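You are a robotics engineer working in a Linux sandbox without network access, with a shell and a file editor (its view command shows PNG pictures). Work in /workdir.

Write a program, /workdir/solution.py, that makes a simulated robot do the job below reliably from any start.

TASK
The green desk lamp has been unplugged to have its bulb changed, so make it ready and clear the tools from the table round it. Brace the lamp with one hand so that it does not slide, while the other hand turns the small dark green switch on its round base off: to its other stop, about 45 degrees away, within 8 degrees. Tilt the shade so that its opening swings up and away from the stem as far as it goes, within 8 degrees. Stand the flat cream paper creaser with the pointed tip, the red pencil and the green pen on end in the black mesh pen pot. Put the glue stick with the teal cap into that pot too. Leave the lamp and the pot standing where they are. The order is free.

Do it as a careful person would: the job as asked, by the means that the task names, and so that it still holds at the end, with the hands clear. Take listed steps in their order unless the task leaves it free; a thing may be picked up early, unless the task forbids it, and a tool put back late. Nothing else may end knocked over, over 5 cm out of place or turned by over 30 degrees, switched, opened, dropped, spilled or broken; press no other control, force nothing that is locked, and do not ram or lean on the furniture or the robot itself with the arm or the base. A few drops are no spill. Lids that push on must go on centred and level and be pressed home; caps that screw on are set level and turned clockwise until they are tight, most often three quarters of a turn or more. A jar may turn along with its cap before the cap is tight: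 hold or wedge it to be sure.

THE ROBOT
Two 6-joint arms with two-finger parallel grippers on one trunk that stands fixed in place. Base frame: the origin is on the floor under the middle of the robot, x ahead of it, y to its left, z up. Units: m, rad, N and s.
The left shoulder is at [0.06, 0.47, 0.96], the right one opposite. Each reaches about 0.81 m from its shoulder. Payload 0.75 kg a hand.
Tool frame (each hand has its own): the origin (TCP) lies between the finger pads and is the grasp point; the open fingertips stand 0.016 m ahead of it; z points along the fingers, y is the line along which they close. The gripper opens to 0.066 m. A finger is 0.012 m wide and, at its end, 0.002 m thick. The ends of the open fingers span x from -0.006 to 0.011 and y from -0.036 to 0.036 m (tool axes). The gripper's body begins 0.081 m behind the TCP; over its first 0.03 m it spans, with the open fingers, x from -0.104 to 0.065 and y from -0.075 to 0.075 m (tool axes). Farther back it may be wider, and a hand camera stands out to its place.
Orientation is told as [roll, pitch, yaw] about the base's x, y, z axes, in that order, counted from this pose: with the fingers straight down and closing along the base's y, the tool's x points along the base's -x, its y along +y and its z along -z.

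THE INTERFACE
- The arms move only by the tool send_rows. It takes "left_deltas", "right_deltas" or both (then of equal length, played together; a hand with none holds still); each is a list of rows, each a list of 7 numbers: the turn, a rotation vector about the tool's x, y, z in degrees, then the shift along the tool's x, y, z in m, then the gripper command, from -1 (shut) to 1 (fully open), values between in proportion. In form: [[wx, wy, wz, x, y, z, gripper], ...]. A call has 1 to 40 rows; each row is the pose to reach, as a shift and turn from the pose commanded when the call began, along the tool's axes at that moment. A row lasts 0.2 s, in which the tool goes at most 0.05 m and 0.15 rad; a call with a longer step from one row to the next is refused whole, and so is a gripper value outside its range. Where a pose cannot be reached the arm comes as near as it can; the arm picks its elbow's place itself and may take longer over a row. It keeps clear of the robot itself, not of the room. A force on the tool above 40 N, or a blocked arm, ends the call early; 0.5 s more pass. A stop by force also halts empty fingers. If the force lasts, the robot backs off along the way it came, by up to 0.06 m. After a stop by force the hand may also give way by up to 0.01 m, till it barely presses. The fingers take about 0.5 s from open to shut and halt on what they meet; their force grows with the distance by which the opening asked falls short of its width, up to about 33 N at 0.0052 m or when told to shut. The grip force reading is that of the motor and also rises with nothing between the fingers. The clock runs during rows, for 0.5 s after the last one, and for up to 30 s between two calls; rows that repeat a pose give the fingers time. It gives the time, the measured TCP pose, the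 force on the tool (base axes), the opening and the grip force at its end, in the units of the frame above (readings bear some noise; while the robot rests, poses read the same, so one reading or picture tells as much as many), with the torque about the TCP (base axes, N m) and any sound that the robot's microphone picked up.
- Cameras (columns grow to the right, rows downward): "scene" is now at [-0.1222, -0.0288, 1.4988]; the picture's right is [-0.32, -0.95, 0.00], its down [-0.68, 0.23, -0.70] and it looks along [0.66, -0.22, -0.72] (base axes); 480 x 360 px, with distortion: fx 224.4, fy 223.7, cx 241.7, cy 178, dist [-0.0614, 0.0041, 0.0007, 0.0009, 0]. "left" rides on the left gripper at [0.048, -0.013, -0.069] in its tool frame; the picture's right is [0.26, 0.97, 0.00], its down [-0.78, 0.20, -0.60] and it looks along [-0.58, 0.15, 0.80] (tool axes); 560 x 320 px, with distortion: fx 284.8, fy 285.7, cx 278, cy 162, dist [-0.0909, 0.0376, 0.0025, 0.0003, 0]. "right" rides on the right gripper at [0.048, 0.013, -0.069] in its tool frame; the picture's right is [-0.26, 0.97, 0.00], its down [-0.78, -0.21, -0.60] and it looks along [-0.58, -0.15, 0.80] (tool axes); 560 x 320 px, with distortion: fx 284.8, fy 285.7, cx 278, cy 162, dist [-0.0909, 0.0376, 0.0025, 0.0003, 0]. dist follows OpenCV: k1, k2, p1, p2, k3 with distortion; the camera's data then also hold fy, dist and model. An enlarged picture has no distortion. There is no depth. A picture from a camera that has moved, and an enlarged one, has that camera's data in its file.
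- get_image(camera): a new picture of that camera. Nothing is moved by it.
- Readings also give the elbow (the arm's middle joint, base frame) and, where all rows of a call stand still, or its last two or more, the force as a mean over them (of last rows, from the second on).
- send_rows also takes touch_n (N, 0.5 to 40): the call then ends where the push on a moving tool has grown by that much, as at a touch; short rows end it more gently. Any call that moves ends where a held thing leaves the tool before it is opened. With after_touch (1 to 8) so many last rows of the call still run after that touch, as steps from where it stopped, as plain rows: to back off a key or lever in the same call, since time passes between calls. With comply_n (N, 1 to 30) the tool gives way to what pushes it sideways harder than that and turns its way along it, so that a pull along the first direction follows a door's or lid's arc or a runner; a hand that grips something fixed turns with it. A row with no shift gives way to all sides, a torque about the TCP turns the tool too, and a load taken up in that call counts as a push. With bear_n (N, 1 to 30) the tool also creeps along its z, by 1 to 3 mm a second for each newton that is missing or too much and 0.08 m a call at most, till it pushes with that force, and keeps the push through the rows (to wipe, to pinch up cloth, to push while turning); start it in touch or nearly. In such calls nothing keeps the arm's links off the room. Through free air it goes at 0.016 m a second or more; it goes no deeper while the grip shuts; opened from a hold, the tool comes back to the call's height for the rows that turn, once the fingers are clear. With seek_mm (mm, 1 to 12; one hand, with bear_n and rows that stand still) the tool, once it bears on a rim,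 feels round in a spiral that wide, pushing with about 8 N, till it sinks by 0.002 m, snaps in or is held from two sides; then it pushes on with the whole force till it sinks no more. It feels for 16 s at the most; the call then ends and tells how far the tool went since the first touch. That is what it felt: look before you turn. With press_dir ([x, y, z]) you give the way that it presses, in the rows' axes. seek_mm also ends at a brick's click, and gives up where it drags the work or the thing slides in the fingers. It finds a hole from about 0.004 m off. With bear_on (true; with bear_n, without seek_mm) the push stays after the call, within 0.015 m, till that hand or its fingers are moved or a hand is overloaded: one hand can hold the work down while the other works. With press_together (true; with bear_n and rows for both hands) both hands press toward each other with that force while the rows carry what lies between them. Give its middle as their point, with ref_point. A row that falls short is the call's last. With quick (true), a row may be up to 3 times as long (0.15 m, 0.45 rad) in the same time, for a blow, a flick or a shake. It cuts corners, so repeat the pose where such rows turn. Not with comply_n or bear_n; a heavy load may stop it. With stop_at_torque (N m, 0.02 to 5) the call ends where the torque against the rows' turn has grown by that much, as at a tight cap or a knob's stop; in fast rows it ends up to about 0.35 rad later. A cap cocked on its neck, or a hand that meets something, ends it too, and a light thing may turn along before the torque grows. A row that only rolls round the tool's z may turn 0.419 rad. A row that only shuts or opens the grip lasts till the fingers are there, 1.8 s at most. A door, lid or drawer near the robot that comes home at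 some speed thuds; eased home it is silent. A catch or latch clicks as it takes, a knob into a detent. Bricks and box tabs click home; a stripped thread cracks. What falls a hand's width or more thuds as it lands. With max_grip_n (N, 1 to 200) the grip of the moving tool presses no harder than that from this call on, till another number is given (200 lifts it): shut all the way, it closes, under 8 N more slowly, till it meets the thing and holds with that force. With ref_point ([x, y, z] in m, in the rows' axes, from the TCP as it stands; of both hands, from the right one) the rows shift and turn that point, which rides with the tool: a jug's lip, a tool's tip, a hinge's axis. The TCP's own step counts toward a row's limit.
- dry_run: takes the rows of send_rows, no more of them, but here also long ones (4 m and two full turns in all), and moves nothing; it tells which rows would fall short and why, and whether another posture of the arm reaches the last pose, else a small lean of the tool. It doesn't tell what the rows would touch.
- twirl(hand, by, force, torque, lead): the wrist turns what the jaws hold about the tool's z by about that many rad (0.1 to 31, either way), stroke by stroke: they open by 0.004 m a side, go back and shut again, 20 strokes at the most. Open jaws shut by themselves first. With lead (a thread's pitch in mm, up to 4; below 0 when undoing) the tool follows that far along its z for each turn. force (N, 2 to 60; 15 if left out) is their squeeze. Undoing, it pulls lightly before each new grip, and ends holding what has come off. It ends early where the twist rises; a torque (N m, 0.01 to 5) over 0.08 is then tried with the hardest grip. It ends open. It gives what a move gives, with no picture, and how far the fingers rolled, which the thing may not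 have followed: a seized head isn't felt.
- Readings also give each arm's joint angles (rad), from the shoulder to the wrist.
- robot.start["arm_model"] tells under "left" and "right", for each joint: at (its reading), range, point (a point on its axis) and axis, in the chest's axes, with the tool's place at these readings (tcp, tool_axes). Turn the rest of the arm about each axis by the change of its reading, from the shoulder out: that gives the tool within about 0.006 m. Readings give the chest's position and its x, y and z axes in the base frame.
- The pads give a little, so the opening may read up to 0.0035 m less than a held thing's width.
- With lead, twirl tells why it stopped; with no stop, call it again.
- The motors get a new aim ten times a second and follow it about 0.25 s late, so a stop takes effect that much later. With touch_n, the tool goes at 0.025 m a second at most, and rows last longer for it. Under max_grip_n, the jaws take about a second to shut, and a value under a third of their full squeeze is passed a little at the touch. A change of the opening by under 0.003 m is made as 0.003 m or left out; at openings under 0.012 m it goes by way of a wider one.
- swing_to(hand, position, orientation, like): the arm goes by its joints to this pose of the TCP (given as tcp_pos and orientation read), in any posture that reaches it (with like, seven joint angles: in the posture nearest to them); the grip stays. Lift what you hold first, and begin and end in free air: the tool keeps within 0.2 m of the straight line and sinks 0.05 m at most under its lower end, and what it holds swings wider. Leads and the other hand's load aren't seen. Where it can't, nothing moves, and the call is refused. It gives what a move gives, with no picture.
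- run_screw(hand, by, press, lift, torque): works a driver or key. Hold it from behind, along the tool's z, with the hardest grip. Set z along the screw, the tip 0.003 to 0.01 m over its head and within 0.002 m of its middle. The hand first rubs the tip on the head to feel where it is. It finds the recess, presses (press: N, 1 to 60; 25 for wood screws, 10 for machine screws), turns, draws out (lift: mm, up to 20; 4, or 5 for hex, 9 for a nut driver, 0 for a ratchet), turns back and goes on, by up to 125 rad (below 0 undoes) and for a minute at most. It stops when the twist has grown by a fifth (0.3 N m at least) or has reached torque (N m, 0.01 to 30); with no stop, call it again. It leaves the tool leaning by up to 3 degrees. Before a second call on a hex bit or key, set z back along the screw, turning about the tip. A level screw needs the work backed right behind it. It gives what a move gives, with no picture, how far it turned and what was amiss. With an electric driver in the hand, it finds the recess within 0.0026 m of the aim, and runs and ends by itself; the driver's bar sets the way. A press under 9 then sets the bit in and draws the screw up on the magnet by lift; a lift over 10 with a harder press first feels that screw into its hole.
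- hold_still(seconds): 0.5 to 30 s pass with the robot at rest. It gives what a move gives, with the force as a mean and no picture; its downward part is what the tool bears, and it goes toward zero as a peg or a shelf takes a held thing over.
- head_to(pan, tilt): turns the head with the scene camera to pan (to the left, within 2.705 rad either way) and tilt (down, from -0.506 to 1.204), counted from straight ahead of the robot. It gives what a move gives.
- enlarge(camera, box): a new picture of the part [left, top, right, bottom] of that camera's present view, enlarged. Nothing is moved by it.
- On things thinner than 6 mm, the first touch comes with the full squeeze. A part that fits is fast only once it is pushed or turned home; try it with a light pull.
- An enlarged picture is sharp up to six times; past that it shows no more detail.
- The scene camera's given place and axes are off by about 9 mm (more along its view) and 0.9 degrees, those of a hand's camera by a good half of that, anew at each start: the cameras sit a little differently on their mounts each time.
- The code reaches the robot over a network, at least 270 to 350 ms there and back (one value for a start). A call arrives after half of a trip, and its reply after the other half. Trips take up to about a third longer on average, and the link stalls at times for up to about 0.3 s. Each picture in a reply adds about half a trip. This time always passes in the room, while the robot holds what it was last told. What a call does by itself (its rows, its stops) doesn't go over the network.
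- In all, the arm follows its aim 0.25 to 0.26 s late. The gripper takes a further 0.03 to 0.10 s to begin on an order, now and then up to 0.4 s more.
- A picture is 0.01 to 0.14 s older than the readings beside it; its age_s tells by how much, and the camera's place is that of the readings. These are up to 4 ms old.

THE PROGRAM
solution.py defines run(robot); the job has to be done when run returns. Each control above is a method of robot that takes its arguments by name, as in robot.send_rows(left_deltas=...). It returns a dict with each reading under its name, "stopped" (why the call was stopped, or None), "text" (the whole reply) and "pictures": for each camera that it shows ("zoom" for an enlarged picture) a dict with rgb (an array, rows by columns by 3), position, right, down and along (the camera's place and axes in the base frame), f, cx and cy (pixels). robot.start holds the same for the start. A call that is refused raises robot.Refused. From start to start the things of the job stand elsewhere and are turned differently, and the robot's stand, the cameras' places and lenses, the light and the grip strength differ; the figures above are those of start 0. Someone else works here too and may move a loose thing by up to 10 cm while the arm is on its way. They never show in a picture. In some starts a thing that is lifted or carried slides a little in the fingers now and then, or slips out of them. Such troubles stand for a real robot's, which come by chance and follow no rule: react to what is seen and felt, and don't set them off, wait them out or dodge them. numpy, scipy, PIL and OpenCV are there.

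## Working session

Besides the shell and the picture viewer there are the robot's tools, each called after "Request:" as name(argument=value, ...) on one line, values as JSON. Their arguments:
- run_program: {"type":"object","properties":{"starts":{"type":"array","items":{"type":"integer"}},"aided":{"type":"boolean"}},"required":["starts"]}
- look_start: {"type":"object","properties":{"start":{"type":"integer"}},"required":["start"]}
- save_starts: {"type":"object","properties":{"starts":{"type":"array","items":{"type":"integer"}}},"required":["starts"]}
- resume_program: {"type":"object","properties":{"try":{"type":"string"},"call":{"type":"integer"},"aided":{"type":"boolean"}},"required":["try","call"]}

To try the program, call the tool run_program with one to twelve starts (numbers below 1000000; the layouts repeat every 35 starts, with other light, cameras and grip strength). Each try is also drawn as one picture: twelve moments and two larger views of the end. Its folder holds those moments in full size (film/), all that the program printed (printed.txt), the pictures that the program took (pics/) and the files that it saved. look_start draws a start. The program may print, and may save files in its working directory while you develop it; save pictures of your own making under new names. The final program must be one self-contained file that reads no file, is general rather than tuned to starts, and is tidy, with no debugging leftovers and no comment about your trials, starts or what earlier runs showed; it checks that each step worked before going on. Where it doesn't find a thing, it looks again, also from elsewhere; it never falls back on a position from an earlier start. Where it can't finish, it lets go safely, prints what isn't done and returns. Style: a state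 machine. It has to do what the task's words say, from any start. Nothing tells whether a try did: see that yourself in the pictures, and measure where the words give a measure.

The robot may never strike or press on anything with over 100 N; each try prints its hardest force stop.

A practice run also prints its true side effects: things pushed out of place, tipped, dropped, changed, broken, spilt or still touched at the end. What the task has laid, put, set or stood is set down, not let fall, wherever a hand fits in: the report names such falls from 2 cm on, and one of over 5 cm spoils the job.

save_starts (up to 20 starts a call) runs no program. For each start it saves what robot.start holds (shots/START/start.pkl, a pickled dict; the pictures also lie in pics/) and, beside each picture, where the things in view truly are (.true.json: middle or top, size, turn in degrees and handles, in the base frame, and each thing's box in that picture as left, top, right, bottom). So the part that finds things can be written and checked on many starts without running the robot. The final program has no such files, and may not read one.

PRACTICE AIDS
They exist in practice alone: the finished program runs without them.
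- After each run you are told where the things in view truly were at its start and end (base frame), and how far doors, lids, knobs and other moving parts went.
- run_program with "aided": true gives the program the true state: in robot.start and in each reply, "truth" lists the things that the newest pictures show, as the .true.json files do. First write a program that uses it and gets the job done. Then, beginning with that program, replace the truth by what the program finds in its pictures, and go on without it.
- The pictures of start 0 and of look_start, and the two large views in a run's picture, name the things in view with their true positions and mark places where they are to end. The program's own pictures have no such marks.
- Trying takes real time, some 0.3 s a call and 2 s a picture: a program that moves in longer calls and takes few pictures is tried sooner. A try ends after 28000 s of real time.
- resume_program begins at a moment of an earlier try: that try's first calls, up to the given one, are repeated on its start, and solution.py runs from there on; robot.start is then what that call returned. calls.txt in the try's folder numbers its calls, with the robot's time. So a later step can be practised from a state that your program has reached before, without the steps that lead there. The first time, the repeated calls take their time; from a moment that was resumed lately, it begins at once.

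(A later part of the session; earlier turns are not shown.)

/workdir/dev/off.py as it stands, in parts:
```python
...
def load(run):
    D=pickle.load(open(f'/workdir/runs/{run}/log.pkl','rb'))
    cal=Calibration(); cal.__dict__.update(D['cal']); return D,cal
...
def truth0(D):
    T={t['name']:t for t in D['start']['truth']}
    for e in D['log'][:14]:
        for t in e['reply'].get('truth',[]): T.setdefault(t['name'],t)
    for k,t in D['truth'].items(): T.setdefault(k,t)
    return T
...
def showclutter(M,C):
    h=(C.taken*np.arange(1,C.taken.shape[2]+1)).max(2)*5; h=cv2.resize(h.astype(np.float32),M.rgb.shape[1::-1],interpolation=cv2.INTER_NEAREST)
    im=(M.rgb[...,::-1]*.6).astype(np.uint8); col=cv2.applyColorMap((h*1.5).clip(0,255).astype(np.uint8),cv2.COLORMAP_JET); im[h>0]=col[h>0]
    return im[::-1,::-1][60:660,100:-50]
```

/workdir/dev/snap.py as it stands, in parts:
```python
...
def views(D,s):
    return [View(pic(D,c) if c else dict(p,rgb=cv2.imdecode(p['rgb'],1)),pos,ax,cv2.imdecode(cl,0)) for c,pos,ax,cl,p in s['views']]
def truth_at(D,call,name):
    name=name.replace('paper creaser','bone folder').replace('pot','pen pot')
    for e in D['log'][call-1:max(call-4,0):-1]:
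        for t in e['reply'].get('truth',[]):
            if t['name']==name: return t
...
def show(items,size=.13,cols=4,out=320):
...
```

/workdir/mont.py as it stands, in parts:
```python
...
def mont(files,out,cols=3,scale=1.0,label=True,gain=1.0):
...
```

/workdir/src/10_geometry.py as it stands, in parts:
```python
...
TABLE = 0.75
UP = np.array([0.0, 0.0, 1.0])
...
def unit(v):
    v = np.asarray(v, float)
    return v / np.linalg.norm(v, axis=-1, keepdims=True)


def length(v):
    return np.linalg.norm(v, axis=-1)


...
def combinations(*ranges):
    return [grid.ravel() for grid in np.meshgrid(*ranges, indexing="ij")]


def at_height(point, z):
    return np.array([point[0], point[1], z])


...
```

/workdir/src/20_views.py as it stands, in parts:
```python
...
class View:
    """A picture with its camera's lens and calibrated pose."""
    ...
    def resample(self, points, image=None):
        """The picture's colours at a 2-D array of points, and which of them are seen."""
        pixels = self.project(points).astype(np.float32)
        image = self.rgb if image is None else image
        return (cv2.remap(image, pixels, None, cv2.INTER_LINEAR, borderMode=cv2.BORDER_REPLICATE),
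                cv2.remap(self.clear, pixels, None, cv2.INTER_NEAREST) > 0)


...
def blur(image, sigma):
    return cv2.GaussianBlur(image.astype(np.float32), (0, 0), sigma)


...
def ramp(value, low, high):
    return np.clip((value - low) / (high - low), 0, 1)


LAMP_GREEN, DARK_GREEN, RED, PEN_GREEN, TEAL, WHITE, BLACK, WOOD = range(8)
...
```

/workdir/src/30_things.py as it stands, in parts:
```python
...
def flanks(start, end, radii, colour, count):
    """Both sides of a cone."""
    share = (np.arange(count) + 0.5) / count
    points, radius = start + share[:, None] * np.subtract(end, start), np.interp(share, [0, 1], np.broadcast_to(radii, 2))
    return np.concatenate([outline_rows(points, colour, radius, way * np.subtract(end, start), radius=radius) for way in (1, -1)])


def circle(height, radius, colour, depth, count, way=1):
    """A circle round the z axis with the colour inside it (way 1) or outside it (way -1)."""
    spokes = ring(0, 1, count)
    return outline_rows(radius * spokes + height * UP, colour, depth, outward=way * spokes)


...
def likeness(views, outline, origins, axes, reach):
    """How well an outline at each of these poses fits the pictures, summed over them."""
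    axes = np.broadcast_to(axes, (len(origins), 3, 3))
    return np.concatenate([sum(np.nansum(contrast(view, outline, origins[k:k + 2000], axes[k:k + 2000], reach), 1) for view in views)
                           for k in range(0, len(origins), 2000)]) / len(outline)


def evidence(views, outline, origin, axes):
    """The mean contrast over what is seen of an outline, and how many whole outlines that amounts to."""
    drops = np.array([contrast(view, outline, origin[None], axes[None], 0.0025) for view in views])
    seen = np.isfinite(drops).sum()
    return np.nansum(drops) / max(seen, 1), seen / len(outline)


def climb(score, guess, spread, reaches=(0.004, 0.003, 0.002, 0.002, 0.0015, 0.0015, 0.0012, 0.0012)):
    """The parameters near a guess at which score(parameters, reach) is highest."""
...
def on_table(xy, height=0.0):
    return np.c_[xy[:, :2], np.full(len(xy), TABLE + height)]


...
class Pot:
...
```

```bash
cd /workdir && cat > dev/n.sh <<'E'
#!/bin/bash
# notes of run $1 between calls $2 and $3
awk -v a=$2 -v b=$3 '{n=substr($1,2)+0; if(n>=a&&n<=b)print}' /workdir/runs/$1/notes.txt | grep -v -e ' lamp True' -e 'measure shade' ${4:+-e "$4"} | sed 's/  */ /g' | cut -c1-150
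E
chmod +x dev/n.sh; dev/n.sh 012_start4 245 292 ' table '; cd dev; python3 -c "
from snap import *
D,cal=load('012_start4')
S=[s for s in D['snap'] if s['kind']=='near' and s['name']=='paper creaser']
C=SimpleNamespace(taken=np.zeros((140,230,33),bool)); C.taken[tuple(D['clutter'].T)]=1
s=[s for s in D['snap'] if s['kind']=='table'][6]; M=views(D,s)[0]
ims=[cv2.resize(showclutter(M,C)[150:470,400:960],(560,320)),np.ascontiguousarray(M.rgb[::-1,::-1,::-1][210:530,500:1060])]
ims+=[views(D,s)[0].rgb[...,::-1] for s in S]
mont(ims,'/workdir/v/a.png',2)"
```

```text
#245 look 1 True [0,0,-1]
#246 l [300,471,1159] miss [-1,1,1] F2 n2
#248 pot True [445,201,750] [0.351 1. ] T[446,203,799] y-104 t0
#250 inpot glue stick c0.56 s2.00 [446,195,802] [ 0. -0.03 1. ] T[445,195,802] y-5 t0
#250 inpot pen c0.48 s2.00 [431,201,815] [ 0.13 0.5 -0.86] T[429,201,814] y76 t81
#250 == choose pen t704 cpu109
#250 == reach paper creaser t704 cpu109
#250 grasp r az-12 t15 2.22 [-36,0,25]
#251 r open 0.05 0.05
#252 r [482,-196,820] miss [-1,0,-1] F10 n2
#253 look -1 True [0,-2,2]
#254 near paper creaser c0.96 s2.11 [539,-208,752] [-0.98 0.2 0. ] [1,-1,0] T[536,-206,752] y169 t0
#254 == take paper creaser t731 cpu123
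#255 r [497,-200,778] miss [1,-1,0] F10 n9
#256 r [496,-200,778] miss [0,-1,0] F1 n2
#257 r [501,-199,774] miss [3,1,8] F18 n9
#258 r open 0.00 0.00
#258 !! the fingers missed the paper creaser
#258 == recover paper creaser t742 cpu123
#259 == review paper creaser t744 cpu123
#260 r [489,-191,829] miss [1,2,2] F5 n9
#261 r [300,-469,1160] miss [-1,1,2] F10 n2
#263 pot True [445,201,750] [0.357 1. ] T[446,203,799] y-104 t0
#264 == choose paper creaser t753 cpu125
#264 == reach paper creaser t753 cpu125
#264 grasp r az-12 t15 2.22 [-36,0,25]
#265 r open 0.05 0.05
#266 r [483,-194,822] miss [0,2,1] F2 n2
#267 look -1 True [-1,0,-1]
#268 near paper creaser c0.95 s2.11 [537,-207,752] [-0.98 0.2 0. ] [0,0,0] T[535,-206,752] y169 t0
#268 == take paper creaser t777 cpu139
#269 r [495,-196,781] miss [1,2,3] F15 n9
#270 r [496,-198,780] miss [1,1,3] F13 n2
#271 r [496,-197,778] miss [1,2,1] F5 n2
#272 r [495,-198,777] miss [0,1,0] F5 n2
#273 r [499,-197,773] miss [2,3,8] F18 n9
#274 r open 0.00 0.00
#274 !! the fingers missed the paper creaser
#274 == recover paper creaser t792 cpu139
#275 == review paper creaser t794 cpu139
#276 r [485,-195,824] miss [-1,-1,-2] F5 n9
#277 r [299,-471,1157] miss [-1,-1,-1] F6 n2
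#279 pot True [445,201,750] [0.353 1. ] T[446,203,799] y-104 t0
#280 == choose paper creaser t803 cpu141
#280 == reach paper creaser t803 cpu141
#280 grasp r az-11 t15 2.22 [-36,0,25]
#281 r open 0.05 0.05
#282 r [484,-194,818] miss [1,0,-3] F4 n2
#283 look -1 True [0,-1,1]
#284 near paper creaser c0.96 s2.11 [538,-205,752] [-0.98 0.19 0. ] [0,-1,0] T[535,-203,752] y169 t0
#284 == take paper creaser t826 cpu155
#285 r [495,-199,778] miss [0,-2,0] F3 n9
#286 r [494,-199,777] miss [-1,-2,-1] F8 n2
#287 r [495,-198,778] miss [0,-1,0] F3 n2
#288 r [500,-198,770] miss [3,0,5] F10 n9
#289 r open 0.00 0.02
#290 r [498,-200,828] miss [-2,-2,-2] F7 n9
#291 look -1 True [1,2,1]
#292 grip paper creaser c0.76 s1.05 [535,-205,814] [-0.98 0.19 -0.06] [5,0,2,-3,0,0,0,-1] T[534,-204,811] y169 t0
#292 == aim paper creaser t842 cpu156
#292 insert r az75 t78 0.97 [-9,-16,9] [0. 0. 1.]
```

View /workdir/v/a.png

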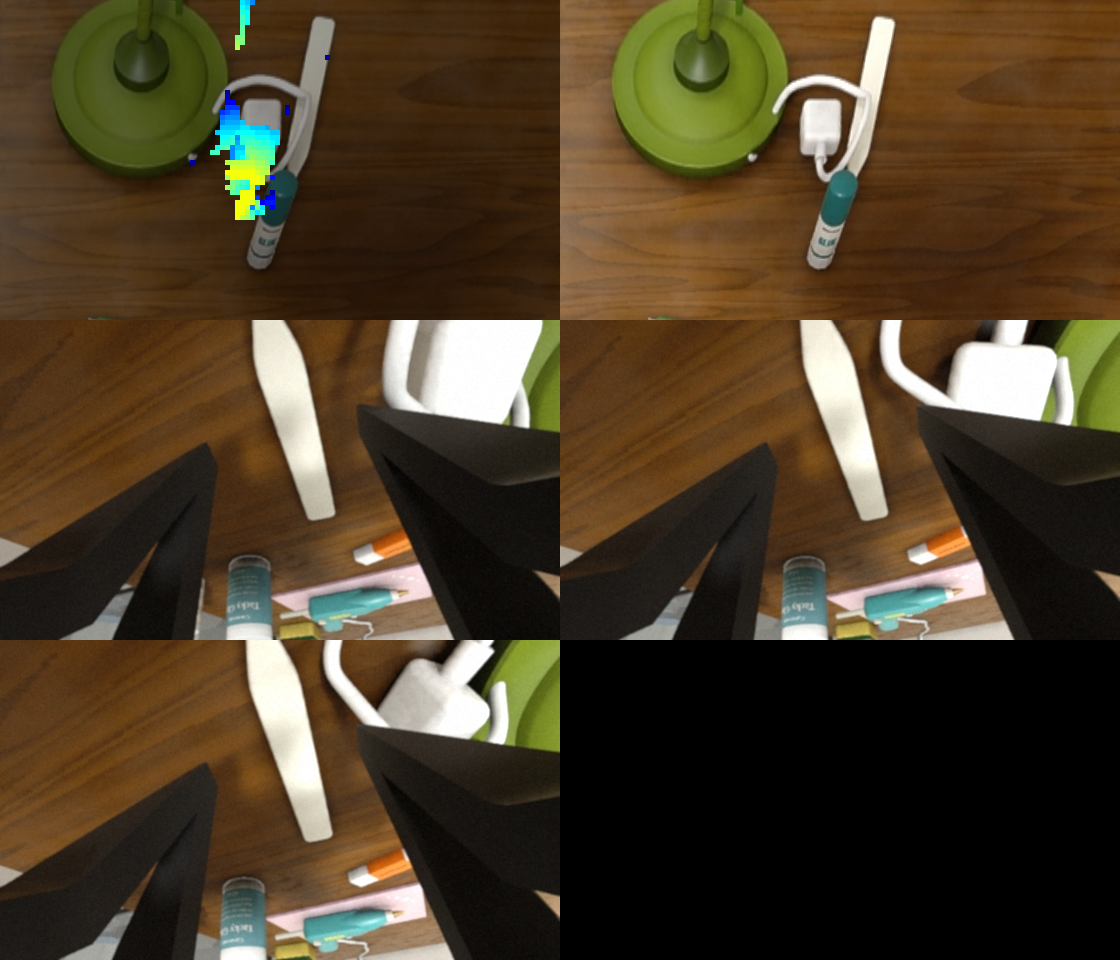

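```bash
cd /workdir && dev/n.sh 012_start0 158 275 ' table \| look \| open \|== choose\|== review\|== recover' | cut -c1-125; dev/n.sh 012_start2 60 92 ' table \| look \| open '
```

```text
#158 r [299,-469,1158] miss [-2,1,0] F5 n5
#159 l [424,216,1002] miss [1,1,1] F4 n2
#162 l [299,471,1158] miss [-2,1,0] F11 n2
#164 pot True [433,140,750] [0.342 1. ] T[440,143,799] y107 t0
#166 inpot glue stick c0.62 s2.00 [429,133,802] [ 0. -0.04 1. ] T[433,133,802] y-173 t0
#166 inpot pen c0.57 s2.00 [443,142,813] [-0.43 0.34 -0.84] T[447,143,813] y142 t124
#166 == reach paper creaser t470 cpu78
#166 grasp r az113 t0 3.61 [-56,0,14]
#168 r [574,-189,825] miss [0,1,4] F29 n2
#170 near paper creaser c0.79 s3.00 [517,-173,752] [-0.96 0.29 0. ] [-2,0,0] T[522,-172,752] y163 t0
#170 == take paper creaser t490 cpu81
#171 r [570,-190,771] miss [-1,-1,-5] F3 n9
#172 r [570,-190,776] miss [-1,-1,0] F4 n2
#173 r [571,-190,775] miss [0,0,-1] F4 n2
#174 r [571,-188,767] miss [0,1,3] F6 n9
#176 r [575,-187,833] miss [2,2,6] F14 n9
#178 grip paper creaser c0.84 s1.66 [520,-170,818] [-0.96 0.29 0. ] [1,0,0,0,0,-1,1,-1] T[525,-169,817] y163 t1
#178 == aim paper creaser t505 cpu83
#178 insert r az75 t88 1.31 [0,-18,9] [-0.138 0.08 0.987]
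#180 r [393,132,1020] miss [-1,2,2] F11 n5
#182 grip paper creaser c0.27 s1.63 [405,140,963] [ 0.13 -0.07 -0.99] [0,1,0,0,0,-1,1,-2] T[409,142,960] y-30 t88
#182 pot True [432,140,750] [0.313 0.93 ] T[440,143,799] y107 t0
#182 == insert paper creaser t525 cpu85
#183 r [395,128,1007] miss [1,-1,-1] F4 n9
#184 r [395,129,1006] miss [1,-1,-1] F6 n2
#185 r [394,129,1008] miss [0,0,0] F5 n2
#186 r [409,122,900] miss [0,1,1] F5 n9
#188 grip paper creaser c0.40 s0.97 [414,106,849] [ 0.02 -0.49 -0.87] [-3,0,0,-25,0,0,1,0] T[419,108,849] y-88 t62
#188 pot True [434,142,750] [0.33 0.78] T[442,145,799] y109 t0
#188 !! the paper creaser did not go down into the pot
#190 r [393,131,1017] miss [-1,0,1] F8 n9
#190 == aim paper creaser t548 cpu87
#190 !! there is no way into the pot with the paper creaser
#191 == put_down paper creaser t550 cpu87
#193 r [350,-148,824] miss [1,1,-1] F12 n3
#195 grip paper creaser c0.76 s1.21 [341,-99,814] [-0.16 0.99 -0.01] [1,0,1,0,0,-2,1,0] T[345,-98,811] y99 t3
#196 r [347,-151,781] miss [-2,-2,0] F8 n9
#197 r [349,-148,779] miss [0,1,-1] F6 n2
#198 r [348,-149,767] miss [-1,-1,2] F10 n9
#200 r [346,-124,819] miss [1,1,2] F6 n9
#201 r [300,-470,1159] miss [-1,0,1] F2 n3
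#203 pot True [435,142,750] [0.411 1. ] T[442,145,799] y109 t0
#204 == reach paper creaser t584 cpu92
#204 grasp r az163 t0 4.21 [-56,0,14]
#206 r [348,-156,822] miss [-1,0,1] F1 n3
#208 near paper creaser c0.95 s2.95 [339,-100,752] [-0.17 0.99 0. ] [-1,0,0] T[343,-99,752] y100 t0
#208 == take paper creaser t599 cpu95
#209 r [348,-154,775] miss [0,1,-1] F9 n9
#210 r [348,-155,768] miss [0,0,4] F3 n9
#212 r [350,-155,829] miss [2,0,2] F8 n9
#214 grip paper creaser c0.84 s1.63 [340,-99,816] [-0.18 0.98 0.01] [-1,0,0,-1,0,-1,2,0] T[345,-98,815] y100 t1
#214 == aim paper creaser t612 cpu96
#214 insert r az75 t88 1.29 [0,-18,9] [-0.138 0.08 0.987]
#216 r [397,132,1018] miss [1,0,1] F1 n3
#218 grip paper creaser c0.30 s1.68 [408,141,963] [ 0.14 -0.08 -0.99] [-1,0,0,0,0,-1,1,-1] T[412,143,962] y-29 t88
#218 pot True [434,142,750] [0.361 0.96 ] T[442,145,799] y109 t0
#218 == insert paper creaser t627 cpu99
#219 r [396,130,1008] miss [0,-1,0] F3 n9
#220 r [411,124,901] miss [0,2,2] F12 n9
#222 grip paper creaser c0.43 s1.03 [418,112,853] [ 0.05 -0.45 -0.89] [-5,0,0,-23,1,-1,0,0] T[422,113,853] y-83 t65
#222 pot True [435,146,750] [0.328 0.8 ] T[443,148,799] y116 t0
#222 !! the paper creaser did not go down into the pot
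#224 r [394,132,1021] miss [0,0,3] F6 n9
#224 == aim paper creaser t646 cpu100
#224 !! there is no way into the pot with the paper creaser
#225 == put_down paper creaser t648 cpu101
#227 r [487,-268,827] miss [1,-1,2] F1 n4
#229 grip paper creaser c0.49 s0.79 [442,-250,816] [-0.94 0.35 -0. ] [0,0,-1,-1,0,0,1,0] T[447,-248,815] y159 t4
#230 r [485,-268,779] miss [0,-2,-1] F5 n9
#231 r [487,-266,781] miss [2,0,1] F2 n2
#232 r [487,-267,781] miss [1,0,1] F1 n2
#233 r [486,-267,781] miss [1,0,1] F6 n2
#234 r [485,-267,767] miss [0,0,2] F4 n9
#236 r [468,-260,819] miss [2,-1,2] F4 n9
#237 r [300,-469,1158] miss [0,1,1] F3 n2
#239 pot True [436,145,750] [0.391 1. ] T[443,148,799] y116 t0
#240 == reach paper creaser t693 cpu105
#240 grasp r az-142 t0 4.21 [-56,0,14]
#242 r [495,-271,819] miss [-1,-2,-2] F8 n2
#244 near paper creaser c0.01 s3.00 [442,-250,752] [-0.95 0.31 0. ] [-1,1,2] T[495,-299,752] y159 t0
#244 !! the paper creaser is not where it was
#246 r [299,-470,1160] miss [-2,0,3] F3 n2
#248 pot True [436,145,750] [0.394 1. ] T[443,148,799] y116 t0
#249 == reach pencil t720 cpu111
#249 grasp l az123 t0 4.33 [-54,0,12]
#251 l [298,158,822] miss [3,-1,1] F8 n2
#253 near pencil c0.92 s3.00 [315,109,754] [-0.39 0.92 0. ] [-1,0,0] T[321,111,754] y112 t0
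#253 == take pencil t736 cpu117
#254 l [292,160,775] miss [-2,1,-1] F2 n9
#255 l [293,160,776] miss [-1,1,0] F2 n2
#256 l [295,159,766] miss [1,0,2] F7 n9
#258 l [295,157,826] miss [1,-1,0] F6 n9
#260 grip pencil c0.92 s1.62 [316,107,815] [-0.39 0.92 -0.03] [1,-1,0,-1,0,0,0,0] T[322,109,814] y113 t1
#260 == aim pencil t752 cpu118
#260 insert l az-60 t82 2.18 [9,16,9] [ 0.138 -0.08 0.987]
#262 l [476,151,1017] miss [0,1,-1] F5 n3
#264 grip pencil c0.84 s1.85 [475,144,962] [ 0.15 -0.09 0.99] [1,-1,1,-1,0,-2,1,-1] T[480,147,961] y-28 t82
#264 pot True [435,146,750] [0.37 1. ] T[443,148,799] y116 t0
#264 == insert pencil t766 cpu121
#265 l [472,151,1010] miss [0,-1,2] F1 n9
#266 l [472,151,1011] miss [0,-1,3] F8 n2
#267 l [472,153,1008] miss [0,1,0] F1 n2
#268 l [458,162,902] miss [1,1,3] F4 n9
#270 grip pencil c0.83 s1.82 [456,155,847] [ 0.14 -0.08 0.99] [1,-1,1,0,0,1,0,0] T[462,156,846] y-29 t82
#270 pot True [434,146,750] [0.366 1. ] T[443,148,799] y116 t0
#270 == release pencil t781 cpu123
#272 l [444,186,929] miss [0,2,-2] F8 n9
#273 l [444,187,968] miss [0,1,0] F5 n9
#273 == check_pot pencil t792 cpu124
#274 l [425,220,1000] miss [1,0,0] F7 n2
#61 grip glue stick c0.55 s1.11 [528,258,818] [-0.34 -0. 0.94] [5,0,7,20,0,1,0,1] T[514,256,809] y39 t1
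#61 pot True [494,253,750] [0.275 0.49 ] T[508,257,799] y99 t0
#61 !! the glue stick did not go down into the pot
#61 == recover glue stick t172 cpu46
#63 l [503,260,966] miss [-2,2,-5] F9 n9
#63 == aim glue stick t181 cpu46
#63 insert l az-119 t10 2.00 [-5,-8,9] [0. 0. 1.]
#65 l [494,256,964] miss [-1,2,-1] F4 n2
#67 grip glue stick c0.58 s1.53 [496,259,926] [-0.16 -0.29 0.94] [-2,1,-5,-20,0,-3,1,-3] T[499,257,922] y-76 t20
#67 pot True [503,258,750] [0.288 1. ] T[508,257,799] y99 t0
#67 insert l az-119 t30 1.18 [-9,-16,9] [0. 0. 1.]
#68 l [499,249,964] miss [0,-1,-1] F5 n2
#70 grip glue stick c0.58 s1.53 [495,244,925] [-0.01 -0.01 1. ] [0,0,0,-1,1,-1,0,-2] T[498,241,922] y-79 t0
#70 pot True [502,259,750] [0.287 1. ] T[508,257,799] y99 t0
#70 == insert glue stick t198 cpu50
#71 l [498,251,955] miss [0,0,0] F16 n9
#72 l [499,250,847] miss [1,-1,2] F2 n9
#74 grip glue stick c0.40 s1.58 [506,266,820] [-0.31 -0.57 0.76] [-2,1,-6,-41,0,-1,-2,-1] T[497,240,805] y-79 t0
#74 pot True [501,258,750] [0.272 0.82 ] T[508,257,799] y99 t0
#74 !! the glue stick did not go down into the pot
#74 == recover glue stick t207 cpu52
#76 l [498,250,967] miss [-1,0,-1] F5 n9
#76 == aim glue stick t216 cpu52
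#76 insert l az-59 t71 1.79 [-5,8,39] [0. 0. 1.]
#77 l [495,270,993] miss [1,-1,3] F7 n2
#79 grip glue stick c0.42 s1.50 [510,242,967] [-0.35 0.58 0.73] [1,0,7,43,0,-3,0,-3] T[515,242,965] y-12 t41
#79 pot True [500,260,750] [0.319 1. ] T[508,257,799] y99 t0
#79 insert l az-58 t28 -0.50 [4,-8,9] [0. 0. 1.]
#80 l [500,261,965] miss [-1,1,-2] F8 n2
#82 grip glue stick c0.56 s1.63 [504,256,927] [ 0.01 -0.03 1. ] [0,0,0,-2,0,-1,1,-1] T[509,253,925] y-18 t2
#82 pot True [500,259,750] [0.281 1. ] T[508,257,799] y99 t0
#82 == insert glue stick t233 cpu58
#83 l [501,260,958] miss [0,1,1] F2 n9
#84 l [502,260,848] miss [1,0,0] F3 n9
#86 grip glue stick c0.55 s1.55 [502,256,808] [ 0.06 -0.1 0.99] [1,0,-1,-7,0,0,0,0] T[508,250,805] y-18 t3
#86 pot True [499,259,750] [0.258 0.81 ] T[508,257,799] y99 t0
#86 == release glue stick t243 cpu60
#88 l [498,266,887] miss [1,-1,1] F5 n9
#89 l [498,265,927] miss [0,-1,-1] F5 n9
#89 == check_pot glue stick t253 cpu60
#90 l [493,338,997] miss [0,0,0] F4 n2
```

```bash
cd /workdir/dev && rm -f ../v/a.png; python3 -c "
from snap import *
show([('012_start2',61,'grip'),('012_start2',74,'grip'),('012_start0',188,'grip'),('012_start2',70,'grip')],size=.11,cols=4,out=300)
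"
```

```text
(no output)
```

View /workdir/v/a.png

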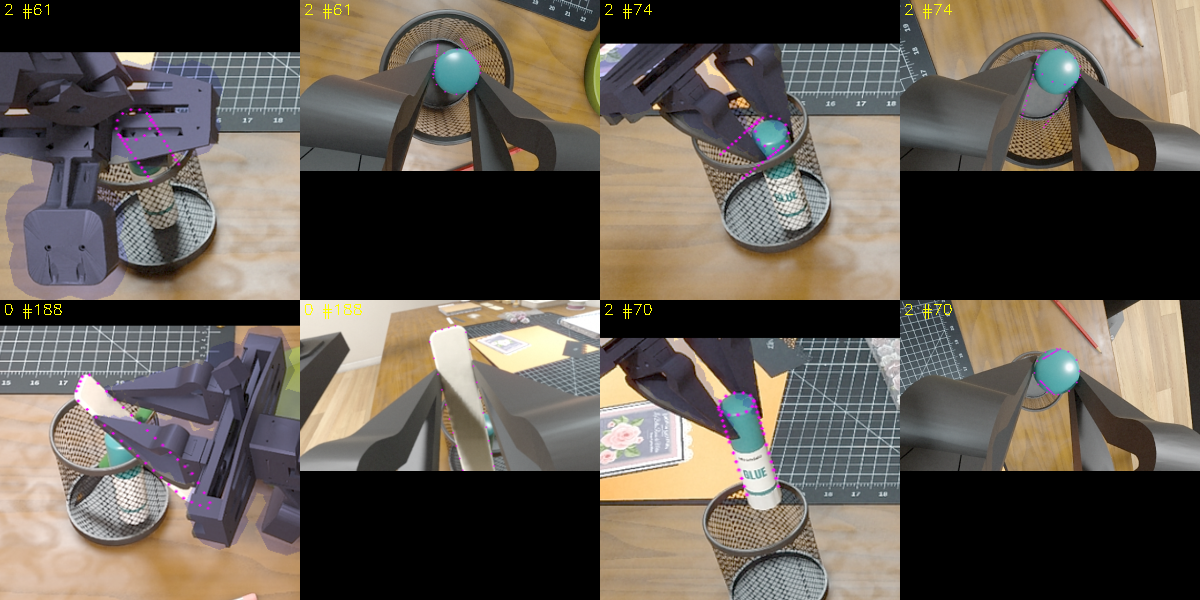

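```bash
cd /workdir && n=$(grep 'not to be seen' runs/012_start7/notes.txt | head -1 | cut -d' ' -f1 | tr -d '#'); dev/n.sh 012_start7 $((n-5)) $((n+1)) ' table \| open '; dev/n.sh 012_start7 88 98 ' table \| open \| look '; dev/n.sh 012_start7 134 156 ' table \| open \| look '; echo; dev/n.sh 012_start5 19 62 ' table \| open \|inpot'
```

```text
#58 l [566,178,970] miss [-1,1,2] F10 n2
#59 look 1 True [0,0,0]
#60 grip glue stick c0.56 s1.55 [570,170,930] [ 0. -0.01 1. ] [0,0,2,0,0,-1,0,-1] T[569,170,927] y-131 t1
#60 pot True [658,208,750] [0.143 0.94 ] T[557,177,799] y-169 t0
#60 insert l az-45 t30 -0.71 [0,0,9] [0. 0. 1.]
#61 l [654,216,972] miss [1,2,3] F25 n2
#62 look 1 True [0,0,0]
#63 grip glue stick c0.54 s1.42 [661,210,931] [ 0. -0.01 1. ] [1,0,2,-1,0,0,0,-1] T[660,209,929] y-115 t1
#63 pot False [658,208,750] [0.059 1. ] T[557,177,799] y-169 t0
#63 !! the pot is not to be seen
#63 == recover glue stick t174 cpu45
#64 == put_down glue stick t178 cpu45
#88 grip glue stick c0.80 s0.89 [519,327,823] [-1. -0.08 -0.01] [0,0,1,0,0,1,0,1] T[520,327,823] y-86 t90
#88 == aim glue stick t250 cpu54
#88 insert l az-74 t66 0.68 [9,16,21] [ 0. -0.159 0.987]
#89 l [574,169,981] miss [0,0,0] F9 n3
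#91 grip glue stick c0.64 s1.32 [576,168,938] [ 0.02 -0.17 0.98] [0,1,0,1,0,-1,2,-1] T[575,170,934] y50 t10
#91 pot True [566,179,750] [0.126 1. ] T[557,177,799] y-169 t0
#91 == insert glue stick t260 cpu56
#92 l [572,171,970] miss [0,0,-1] F12 n9
#93 l [573,187,862] miss [0,-1,0] F4 n9
#95 grip glue stick c0.43 s1.42 [576,185,820] [ 0.01 -0.19 0.98] [1,1,-1,2,0,-1,3,-1] T[576,188,816] y50 t10
#95 pot True [557,179,750] [0.185 0.85 ] T[560,180,799] y-169 t0
#95 == release glue stick t269 cpu58
#97 l [567,209,897] miss [-1,0,1] F5 n9
#98 l [568,209,938] miss [1,0,1] F8 n9
#98 == check_pot glue stick t278 cpu58
#134 == choose switch t382 cpu69
#134 == brace shade t382 cpu69
#134 push l az-75 t105 -0.09 [-0.03 0. ] brace r az24 t90 4.06 [592,19,927]
#137 r [543,-5,929] miss [2,-2,2] F5 n3
#139 offset [1,0,-1]
#140 r [592,20,926] miss [-1,0,0] F3 n9
#141 == push shade t413 cpu74
#143 l [572,95,1012] miss [1,1,-1] F9 n2
#145 offset [-1,0,5]
#146 l [583,44,1032] miss [0,0,-1] F6 n9
#147 l [562,47,1038] miss [8,5,-5] F17 n2
#148 l [544,47,1044] miss [11,10,-9] F11 n2
#149 l [527,39,1054] miss [11,8,-10] F10 n2
#150 l [517,39,1061] miss [12,7,-15] F20 n2
#151 l [511,39,1068] miss [8,5,-11] F14 n2
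#152 l [525,40,1061] miss [-1,1,0] F13 n9
#153 l [512,90,1046] miss [0,-2,0] F5 n9
#153 == check_part shade t453 cpu74
#156 l [299,471,1158] miss [-1,1,1] F11 n2
#156 == review shade t463 cpu75

#20 look 1 True [5,-1,6]
#21 l [586,120,948] miss [0,-2,0] F4 n3
#22 look 1 True [-2,-1,-10]
#24 l [462,58,948] miss [2,0,-1] F9 n4
#25 look 1 True [2,-1,2]
#27 l [300,470,1156] miss [-1,0,-1] F7 n2
#28 r [334,-325,962] miss [-1,-1,-3] F2 n2
#30 look -1 True [2,-1,0]
#31 r [586,-191,945] miss [-1,1,-1] F0 n3
#32 look -1 True [-1,-1,0]
#33 r [518,-112,962] miss [2,-5,0] F12 n3
#34 look -1 True [0,-1,-1]
#35 r [301,-469,1157] miss [0,1,-1] F3 n2
#37 pot True [518,343,750] [0.411 1. ] T[517,349,799] y12 t0
#38 == choose None t89 cpu34
#38 == reach glue stick t89 cpu34
#38 grasp r az-7 t15 1.52 relay [-6,0,43]
#40 r [443,-99,894] miss [-1,3,0] F4 n2
#41 look -1 True [0,0,1]
#42 near glue stick c0.57 s2.00 [463,-106,798] [ 0. -0. 1.] [0,-1,-1] T[461,-102,798] y0 t0
#42 == take glue stick t122 cpu42
#43 r [456,-106,850] miss [0,0,-1] F2 n9
#44 r [458,-107,840] miss [0,-1,-2] F10 n9
#46 r [457,-106,895] miss [-1,0,-5] F8 n9
#47 look -1 True [-1,-1,0]
#48 grip glue stick c0.64 s1.00 [463,-109,857] [-0.04 0.02 1. ] [5,1,0,3,-1,0,0,0] T[460,-103,854] y0 t1
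#48 == put_down glue stick t134 cpu44
#48 !! there is no room to lay the glue stick down
#48 == recover glue stick t134 cpu46
#49 == put_down glue stick t140 cpu46
#51 r [438,-155,896] miss [-1,0,0] F4 n3
#52 look -1 True [0,1,0]
#53 grip glue stick c0.67 s1.53 [439,-150,858] [0.01 0.05 1. ] [0,0,0,-3,0,-3,0,-2] T[436,-147,855] y86 t3
#54 r [440,-154,852] miss [2,1,0] F4 n9
#55 r [438,-156,849] miss [-1,0,-3] F9 n2
#56 r [438,-156,851] miss [0,0,-1] F15 n2
#57 r [439,-154,840] miss [1,1,3] F4 n9
#58 == review glue stick t166 cpu48
#59 r [438,-165,895] miss [-1,1,1] F4 n9
#60 r [299,-470,1159] miss [-2,0,1] F8 n2
#62 pot True [518,342,750] [0.414 1. ] T[517,349,799] y12 t0
```

```bash
cd /workdir && dev/n.sh 012_start7 64 80 ' open \|inpot\|table p'; dev/n.sh 012_start5 62 400 ' table \| open \|inpot\| [lr] \[\|look\|pot T\|offset' | grep -A12 'reach glue' | head -50; cd dev; rm -f ../v/a.png; python3 -c "
from snap import *
show([('012_start7',60,'pot'),('012_start7',91,'pot'),('012_start7',37,'pot')],size=.16,cols=3,out=400)
"; grep ' pot T' ../runs/012_start7/notes.txt | head -4
```

```text
#64 == put_down glue stick t178 cpu45
#66 l [533,321,899] miss [-1,-2,-1] F2 n3
#67 look 1 True [-1,0,-1]
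#68 grip glue stick c0.60 s1.13 [527,321,862] [0.31 0.07 0.95] [2,-1,-3,-18,0,0,0,-1] T[540,323,855] y-57 t1
#69 l [534,321,850] miss [0,-2,1] F4 n9
#70 l [534,323,849] miss [0,1,0] F2 n2
#71 l [535,322,838] miss [1,0,3] F5 n9
#72 == review glue stick t208 cpu47
#73 l [495,311,872] miss [1,-1,-1] F7 n9
#74 l [299,472,1157] miss [-2,2,-1] F11 n2
#76 pot True [567,179,750] [0.193 1. ] T[557,177,799] y-169 t0
#77 table glue stick c0.82 s1.00 [520,329,762] [-1. -0.09 0. ] T[520,328,763] y-86 t90
#77 == choose glue stick t220 cpu50
#77 == reach glue stick t220 cpu50
#77 grasp l az5 t15 4.20 [39,0,19]
#79 l [463,323,824] miss [-1,-1,0] F4 n2
#80 look 1 True [1,0,0]
#63 == reach glue stick t175 cpu51
#63 !! there is no way to get the glue stick into the pot
#63 == recover glue stick t175 cpu57
#64 == review glue stick t187 cpu57
#67 == choose glue stick t187 cpu60
#67 == reach glue stick t187 cpu60
#67 !! there is no way to get the glue stick into the pot
#67 == recover glue stick t187 cpu67
#68 == review glue stick t200 cpu67
#71 == choose glue stick t200 cpu70
#71 == brace switch t200 cpu70
#71 push l az-30 t60 1.62 [0. 0.] brace r az72 t60 2.15 [589,-54,828]
#77 == push switch t224 cpu74
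#90 == check_part switch t263 cpu75
#92 measure switch True -0.29 -0.00
#94 == review switch t278 cpu76
#100 == choose switch t292 cpu79
#100 == brace shade t292 cpu79
--
#251 == reach glue stick t713 cpu144
#251 grasp r az-157 t0 0.92 relay [4,0,44]
#255 near glue stick c0.71 s2.92 [435,-154,798] [ 0. -0. 1.] [-1,0,-1] T[436,-150,798] y86 t0
#255 == take glue stick t742 cpu155
#261 grip glue stick c0.63 s1.32 [435,-153,860] [ 0.02 -0. 1. ] [1,0,1,-1,0,1,0,0] T[436,-148,859] y86 t0
#261 == put_down glue stick t754 cpu157
#265 grip glue stick c0.67 s1.53 [387,4,860] [ 0.01 -0.02 1. ] [3,0,3,1,-1,-3,-2,-3] T[386,7,855] y-124 t0
#271 == review glue stick t786 cpu162
#276 == choose glue stick t797 cpu164
#276 == reach glue stick t797 cpu164
#276 grasp l az-57 t15 4.11 [13,0,43]
#280 near glue stick c0.75 s2.84 [388,2,798] [0. 0. 1.] [-1,0,2] T[388,7,798] y-124 t0
#280 == take glue stick t809 cpu166
#289 grip glue stick c0.79 s1.37 [388,5,854] [ 0.03 -0.02 1. ] [-2,0,0,2,1,0,-1,-1] T[388,8,854] y-125 t1
#289 == aim glue stick t826 cpu168
#289 insert l az90 t15 1.54 [-4,8,9] [0. 0. 1.]
#292 grip glue stick c0.47 s1.55 [514,345,925] [-0.01 0.01 1. ] [-1,0,1,1,0,-1,2,-1] T[511,353,924] y22 t0
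#292 == insert glue stick t838 cpu170
#296 grip glue stick c0.41 s1.47 [512,350,806] [0. 0.02 1. ] [-2,0,-1,1,0,0,1,1] T[509,356,805] y22 t0
#296 == release glue stick t848 cpu172
#299 == check_pot glue stick t858 cpu172
#308 == choose glue stick t878 cpu180
#16   pot True [548,170,750] [0.213 1.   ] T[557,177,799] y-169 t0
#37   pot True [554,174,750] [0.206 1.   ] T[557,177,799] y-169 t0
#57   pot True [565,179,750] [0.127 1.   ] T[557,177,799] y-169 t0
#60   pot True [658,208,750] [0.143 0.94 ] T[557,177,799] y-169 t0
```

View /workdir/v/a.png

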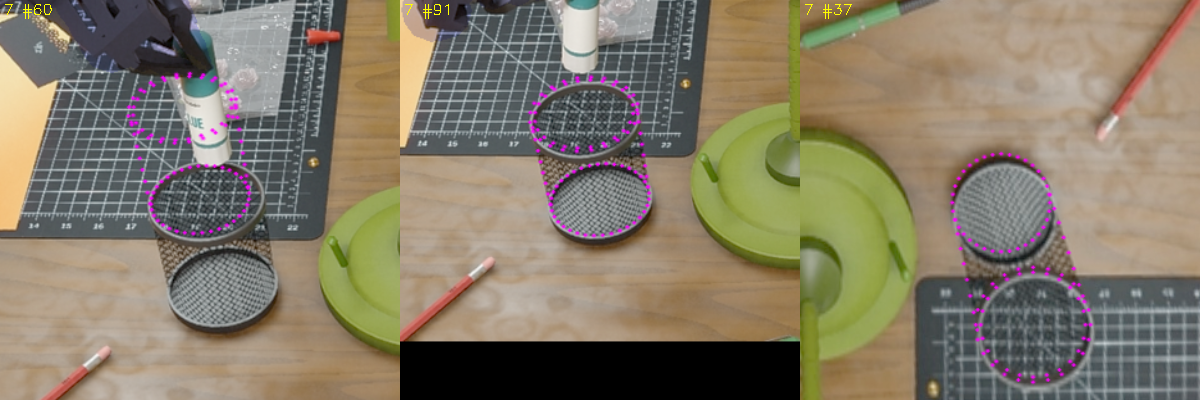

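```bash
cd /workdir/dev && cat > pot1.py <<'E'
from snap import *
import os
def cases():
    if os.path.exists('pot1.pkl'): return pickle.load(open('pot1.pkl','rb'))
    C=[]
    for r in sorted(glob.glob('/workdir/runs/01[12]_*')):
        r=os.path.basename(r); D,cal=load(r); S=[s for s in D['snap'] if s['kind']=='pot'][1:]
        off=None
        near=[s for s in D['snap'] if s['kind']=='table' and s['name']=='pencil'][1]; off=near['found']['centre']-np.array(truth0(D)['pencil']['centre']); off[2]=0
        for s in S[::2]:
            t=truth_at(D,s['call'],'pot')
            if t: v=views(D,s)[0]; C.append((r,s['call'],(v.picture,v.position,v.axes,v.clear),at_height(t['centre'],TABLE)+off))
    pickle.dump(C,open('pot1.pkl','wb')); return C
def maps(v,kind):
    r,g,b=np.moveaxis(np.log(blur(v.rgb,0.8)+4),-1,0); green,blue=g-r,b-g; seen=v.clear>0
    wood=(green<-0.25)&(green>-0.8)&(blue<-0.45)&seen
    level=np.median(r[wood]) if wood.mean()>0.03 else 4.75
    tint=np.median((b-r)[wood]) if wood.mean()>0.03 else -1.0
    dark=ramp(r-level,0.15,-0.85)
    grey=ramp((b-r)/tint,0.9,0.2)*ramp(g-level,0.6,0.2)
    m={'dark':dark,'grey':grey,'mix':(dark+grey)/2,'mix2':(dark+2*grey)/3,'max':np.maximum(dark,grey)}[kind]
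    c=np.zeros((8,)+m.shape,np.float32); c[BLACK]=np.where(seen,m,np.nan); return c
O={'old':Pot.OUTLINE,
 'b':np.r_[circle(2,39,BLACK,8,36),circle(96,40,BLACK,1.5,24),flanks(0*UP,96*UP,39,BLACK,8)],
 'c':np.r_[circle(1,39,BLACK,8,24),circle(6,39,BLACK,8,24),circle(96,40,BLACK,1.5,24),circle(96,36.5,BLACK,1.5,12,-1),flanks(0*UP,96*UP,39,BLACK,8)]}
if __name__=='__main__':
  C=cases(); print(len(C))
  for kind,o in eval(sys.argv[1]):
    R=[]
    for r,call,v,t in C:
        v=View(*v); v.__dict__['colours']=maps(v,kind)
        xy=t[:2]+np.array(combinations(*[np.arange(-.132,.13,.004)]*2)).T
        sc=lambda xy,reach: likeness([v],O[o],on_table(xy),np.eye(3),reach)
        s=sc(xy,.004); d=length(xy-t[:2]); p=climb(sc,xy[d<.015][s[d<.015].argmax()],[.002]*2); f=climb(sc,xy[d>.035][s[d>.035].argmax()],[.002]*2)
        cl,seen=evidence([v],O[o],at_height(p,TABLE),np.eye(3))
        a,b=sc(np.array([p,f]),.002)
        if seen>.6: R.append((*(p-t[:2])*1000,cl,b/a,b,int(r[-1])+10*int(r[2]),call))
    R=np.array(R); k=R[:,3].argmax()
    print(kind,o,'err',R[:,:2].mean(0).round(1),np.percentile(length(R[:,:2]),[50,90,100]).round(1),'clarity',np.percentile(R[:,2],[0,10,50]).round(2),'false/true',np.percentile(R[:,3],[50,90,100]).round(2),'false max %.2f'%R[:,4].max(),R[k,5:],flush=True)
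E
python3 pot1.py "[]"; (python3 pot1.py "[('dark','old'),('grey','old'),('mix','old'),('max','old')]" & python3 pot1.py "[('mix2','old'),('mix','b'),('mix','c'),('grey','c')]"; wait)
```

```text
120
120
mix2 old err [-1.9  0.2] [2.6 5.  7.2] clarity [0.05 0.1  0.16] false/true [0.52 0.78 1.18] false max 0.12 [ 27. 180.]
120
dark old err [-4.2 -1.5] [ 4.9  6.7 13.8] clarity [0.13 0.2  0.34] false/true [0.36 0.59 0.93] false max 0.22 [27. 60.]
mix b err [-2.6 -0.7] [ 3.8  6.4 15.3] clarity [0.07 0.13 0.17] false/true [0.56 0.9  1.29] false max 0.16 [ 13. 288.]
grey old err [-0.5  0.4] [1.8 3.3 6.8] clarity [0.1  0.14 0.2 ] false/true [0.44 0.62 0.75] false max 0.15 [ 13. 351.]
mix c err [-2.5 -0.6] [ 4.1  6.2 16.2] clarity [0.09 0.11 0.16] false/true [0.52 0.93 1.3 ] false max 0.16 [ 13. 288.]
mix old err [-3.1 -0.8] [3.9 5.8 8.6] clarity [0.09 0.12 0.19] false/true [0.44 0.68 1.16] false max 0.13 [ 27. 180.]
grey c err [-0.9  0.2] [ 1.7  3.6 10.4] clarity [0.08 0.13 0.18] false/true [0.51 0.75 1.66] false max 0.16 [ 13. 303.]
max old err [-3.5 -1.4] [ 4.1  6.3 10.3] clarity [0.06 0.1  0.13] false/true [0.65 0.94 1.36] false max 0.14 [ 27. 275.]
```

```bash
cd /workdir/dev && cat > pot2.py <<'E'
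from pot1 import *
C=cases(); ims=[]; acc={}
for r,call,v,t in C:
    v=View(*v); ray=unit(t+.05*UP-v.position); u=unit(np.cross(ray,UP)); w=np.cross(u,ray)
    a,b=np.meshgrid(np.linspace(.08,-.08,320),np.linspace(-.06,.06,240),indexing='ij')
    P=t+.049*UP+a[...,None]*w+b[...,None]*u
    im,seen=v.resample(P)
    if seen.mean()<.98: continue
    acc.setdefault(r,im)
    for k in('dark','grey'): acc.setdefault(k,[]).append(v.resample(P,maps(v,k)[BLACK])[0])
    last=(v,P,t)
ims=[(255*(acc[r][...,::-1]/255.)**.7).astype(np.uint8) for r in acc if r[:3]=='012']
for k in('dark','grey'): ims.append(cv2.cvtColor((255*np.nanmean(acc[k],0)).astype(np.uint8),cv2.COLOR_GRAY2BGR))
mont(ims,'/workdir/v/a.png',5)
E
rm -f ../v/a.png; python3 pot2.py
```

```text
(no output)
```

View /workdir/v/a.png

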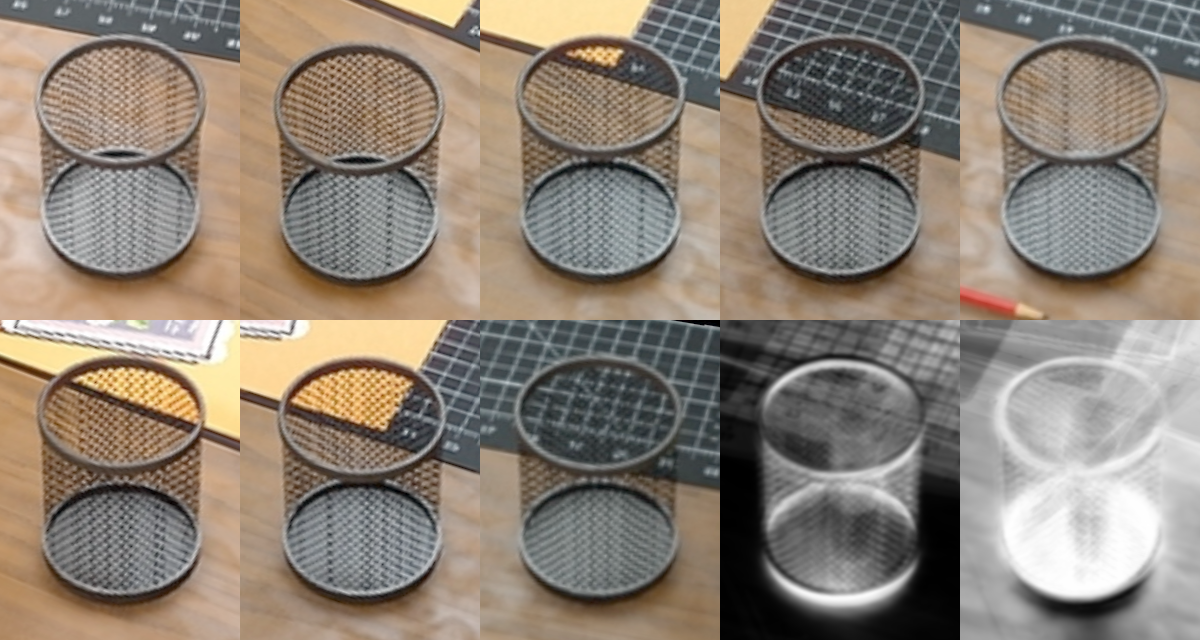

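```bash
cd /workdir/dev && python3 - <<'E'
s=open('pot1.py').read()
s=s.replace("    m={'dark':dark,","    g2=ramp(b-r,-0.7,0.0)*ramp(g-level,0.7,0.3); g3=ramp(b-r,-0.5,0.0); g4=ramp(b-r,-0.8,0.1); g5=ramp((b-r)/(b-r).clip(-1.2,0)[seen].mean(),1.2,0)\n    m={'g2':g2,'g3':g3,'g4':g4,'g5':g5,'dark':dark,")
s=s.replace("O={'old'","O={'d':np.r_[circle(1.5,40,BLACK,8,48),circle(96,41,BLACK,1.5,24),circle(96,37,BLACK,1.5,12,-1),flanks(8*UP,90*UP,39,BLACK,6)],'old'")
open('pot1.py','w').write(s)
E
(python3 pot1.py "[('g2','old'),('g3','old'),('g4','old')]" & python3 pot1.py "[('g2','d'),('g3','d'),('g4','d')]"; wait) | grep -v '^120'
```

```text
g2 old err [0.1 0.5] [1.7 3.1 6. ] clarity [0.19 0.21 0.27] false/true [0.34 0.47 0.65] false max 0.12 [ 27. 180.]
g2 d err [1.3 0.7] [2.3 3.6 5.4] clarity [0.2  0.25 0.3 ] false/true [0.32 0.52 0.91] false max 0.18 [ 27. 275.]
g3 old err [0.4 0.6] [1.7 3.2 6. ] clarity [0.18 0.25 0.31] false/true [0.3  0.48 0.73] false max 0.14 [ 27. 275.]
g3 d err [1.5 0.8] [2.4 3.9 5.4] clarity [0.22 0.28 0.34] false/true [0.33 0.49 0.94] false max 0.20 [ 27. 275.]
g4 old err [0.1 0.5] [1.7 2.9 6. ] clarity [0.14 0.18 0.22] false/true [0.33 0.53 0.8 ] false max 0.12 [ 27. 275.]
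g4 d err [1.3 0.7] [2.3 3.7 5.3] clarity [0.18 0.22 0.26] false/true [0.33 0.5  1.03] false max 0.17 [ 27. 275.]
```

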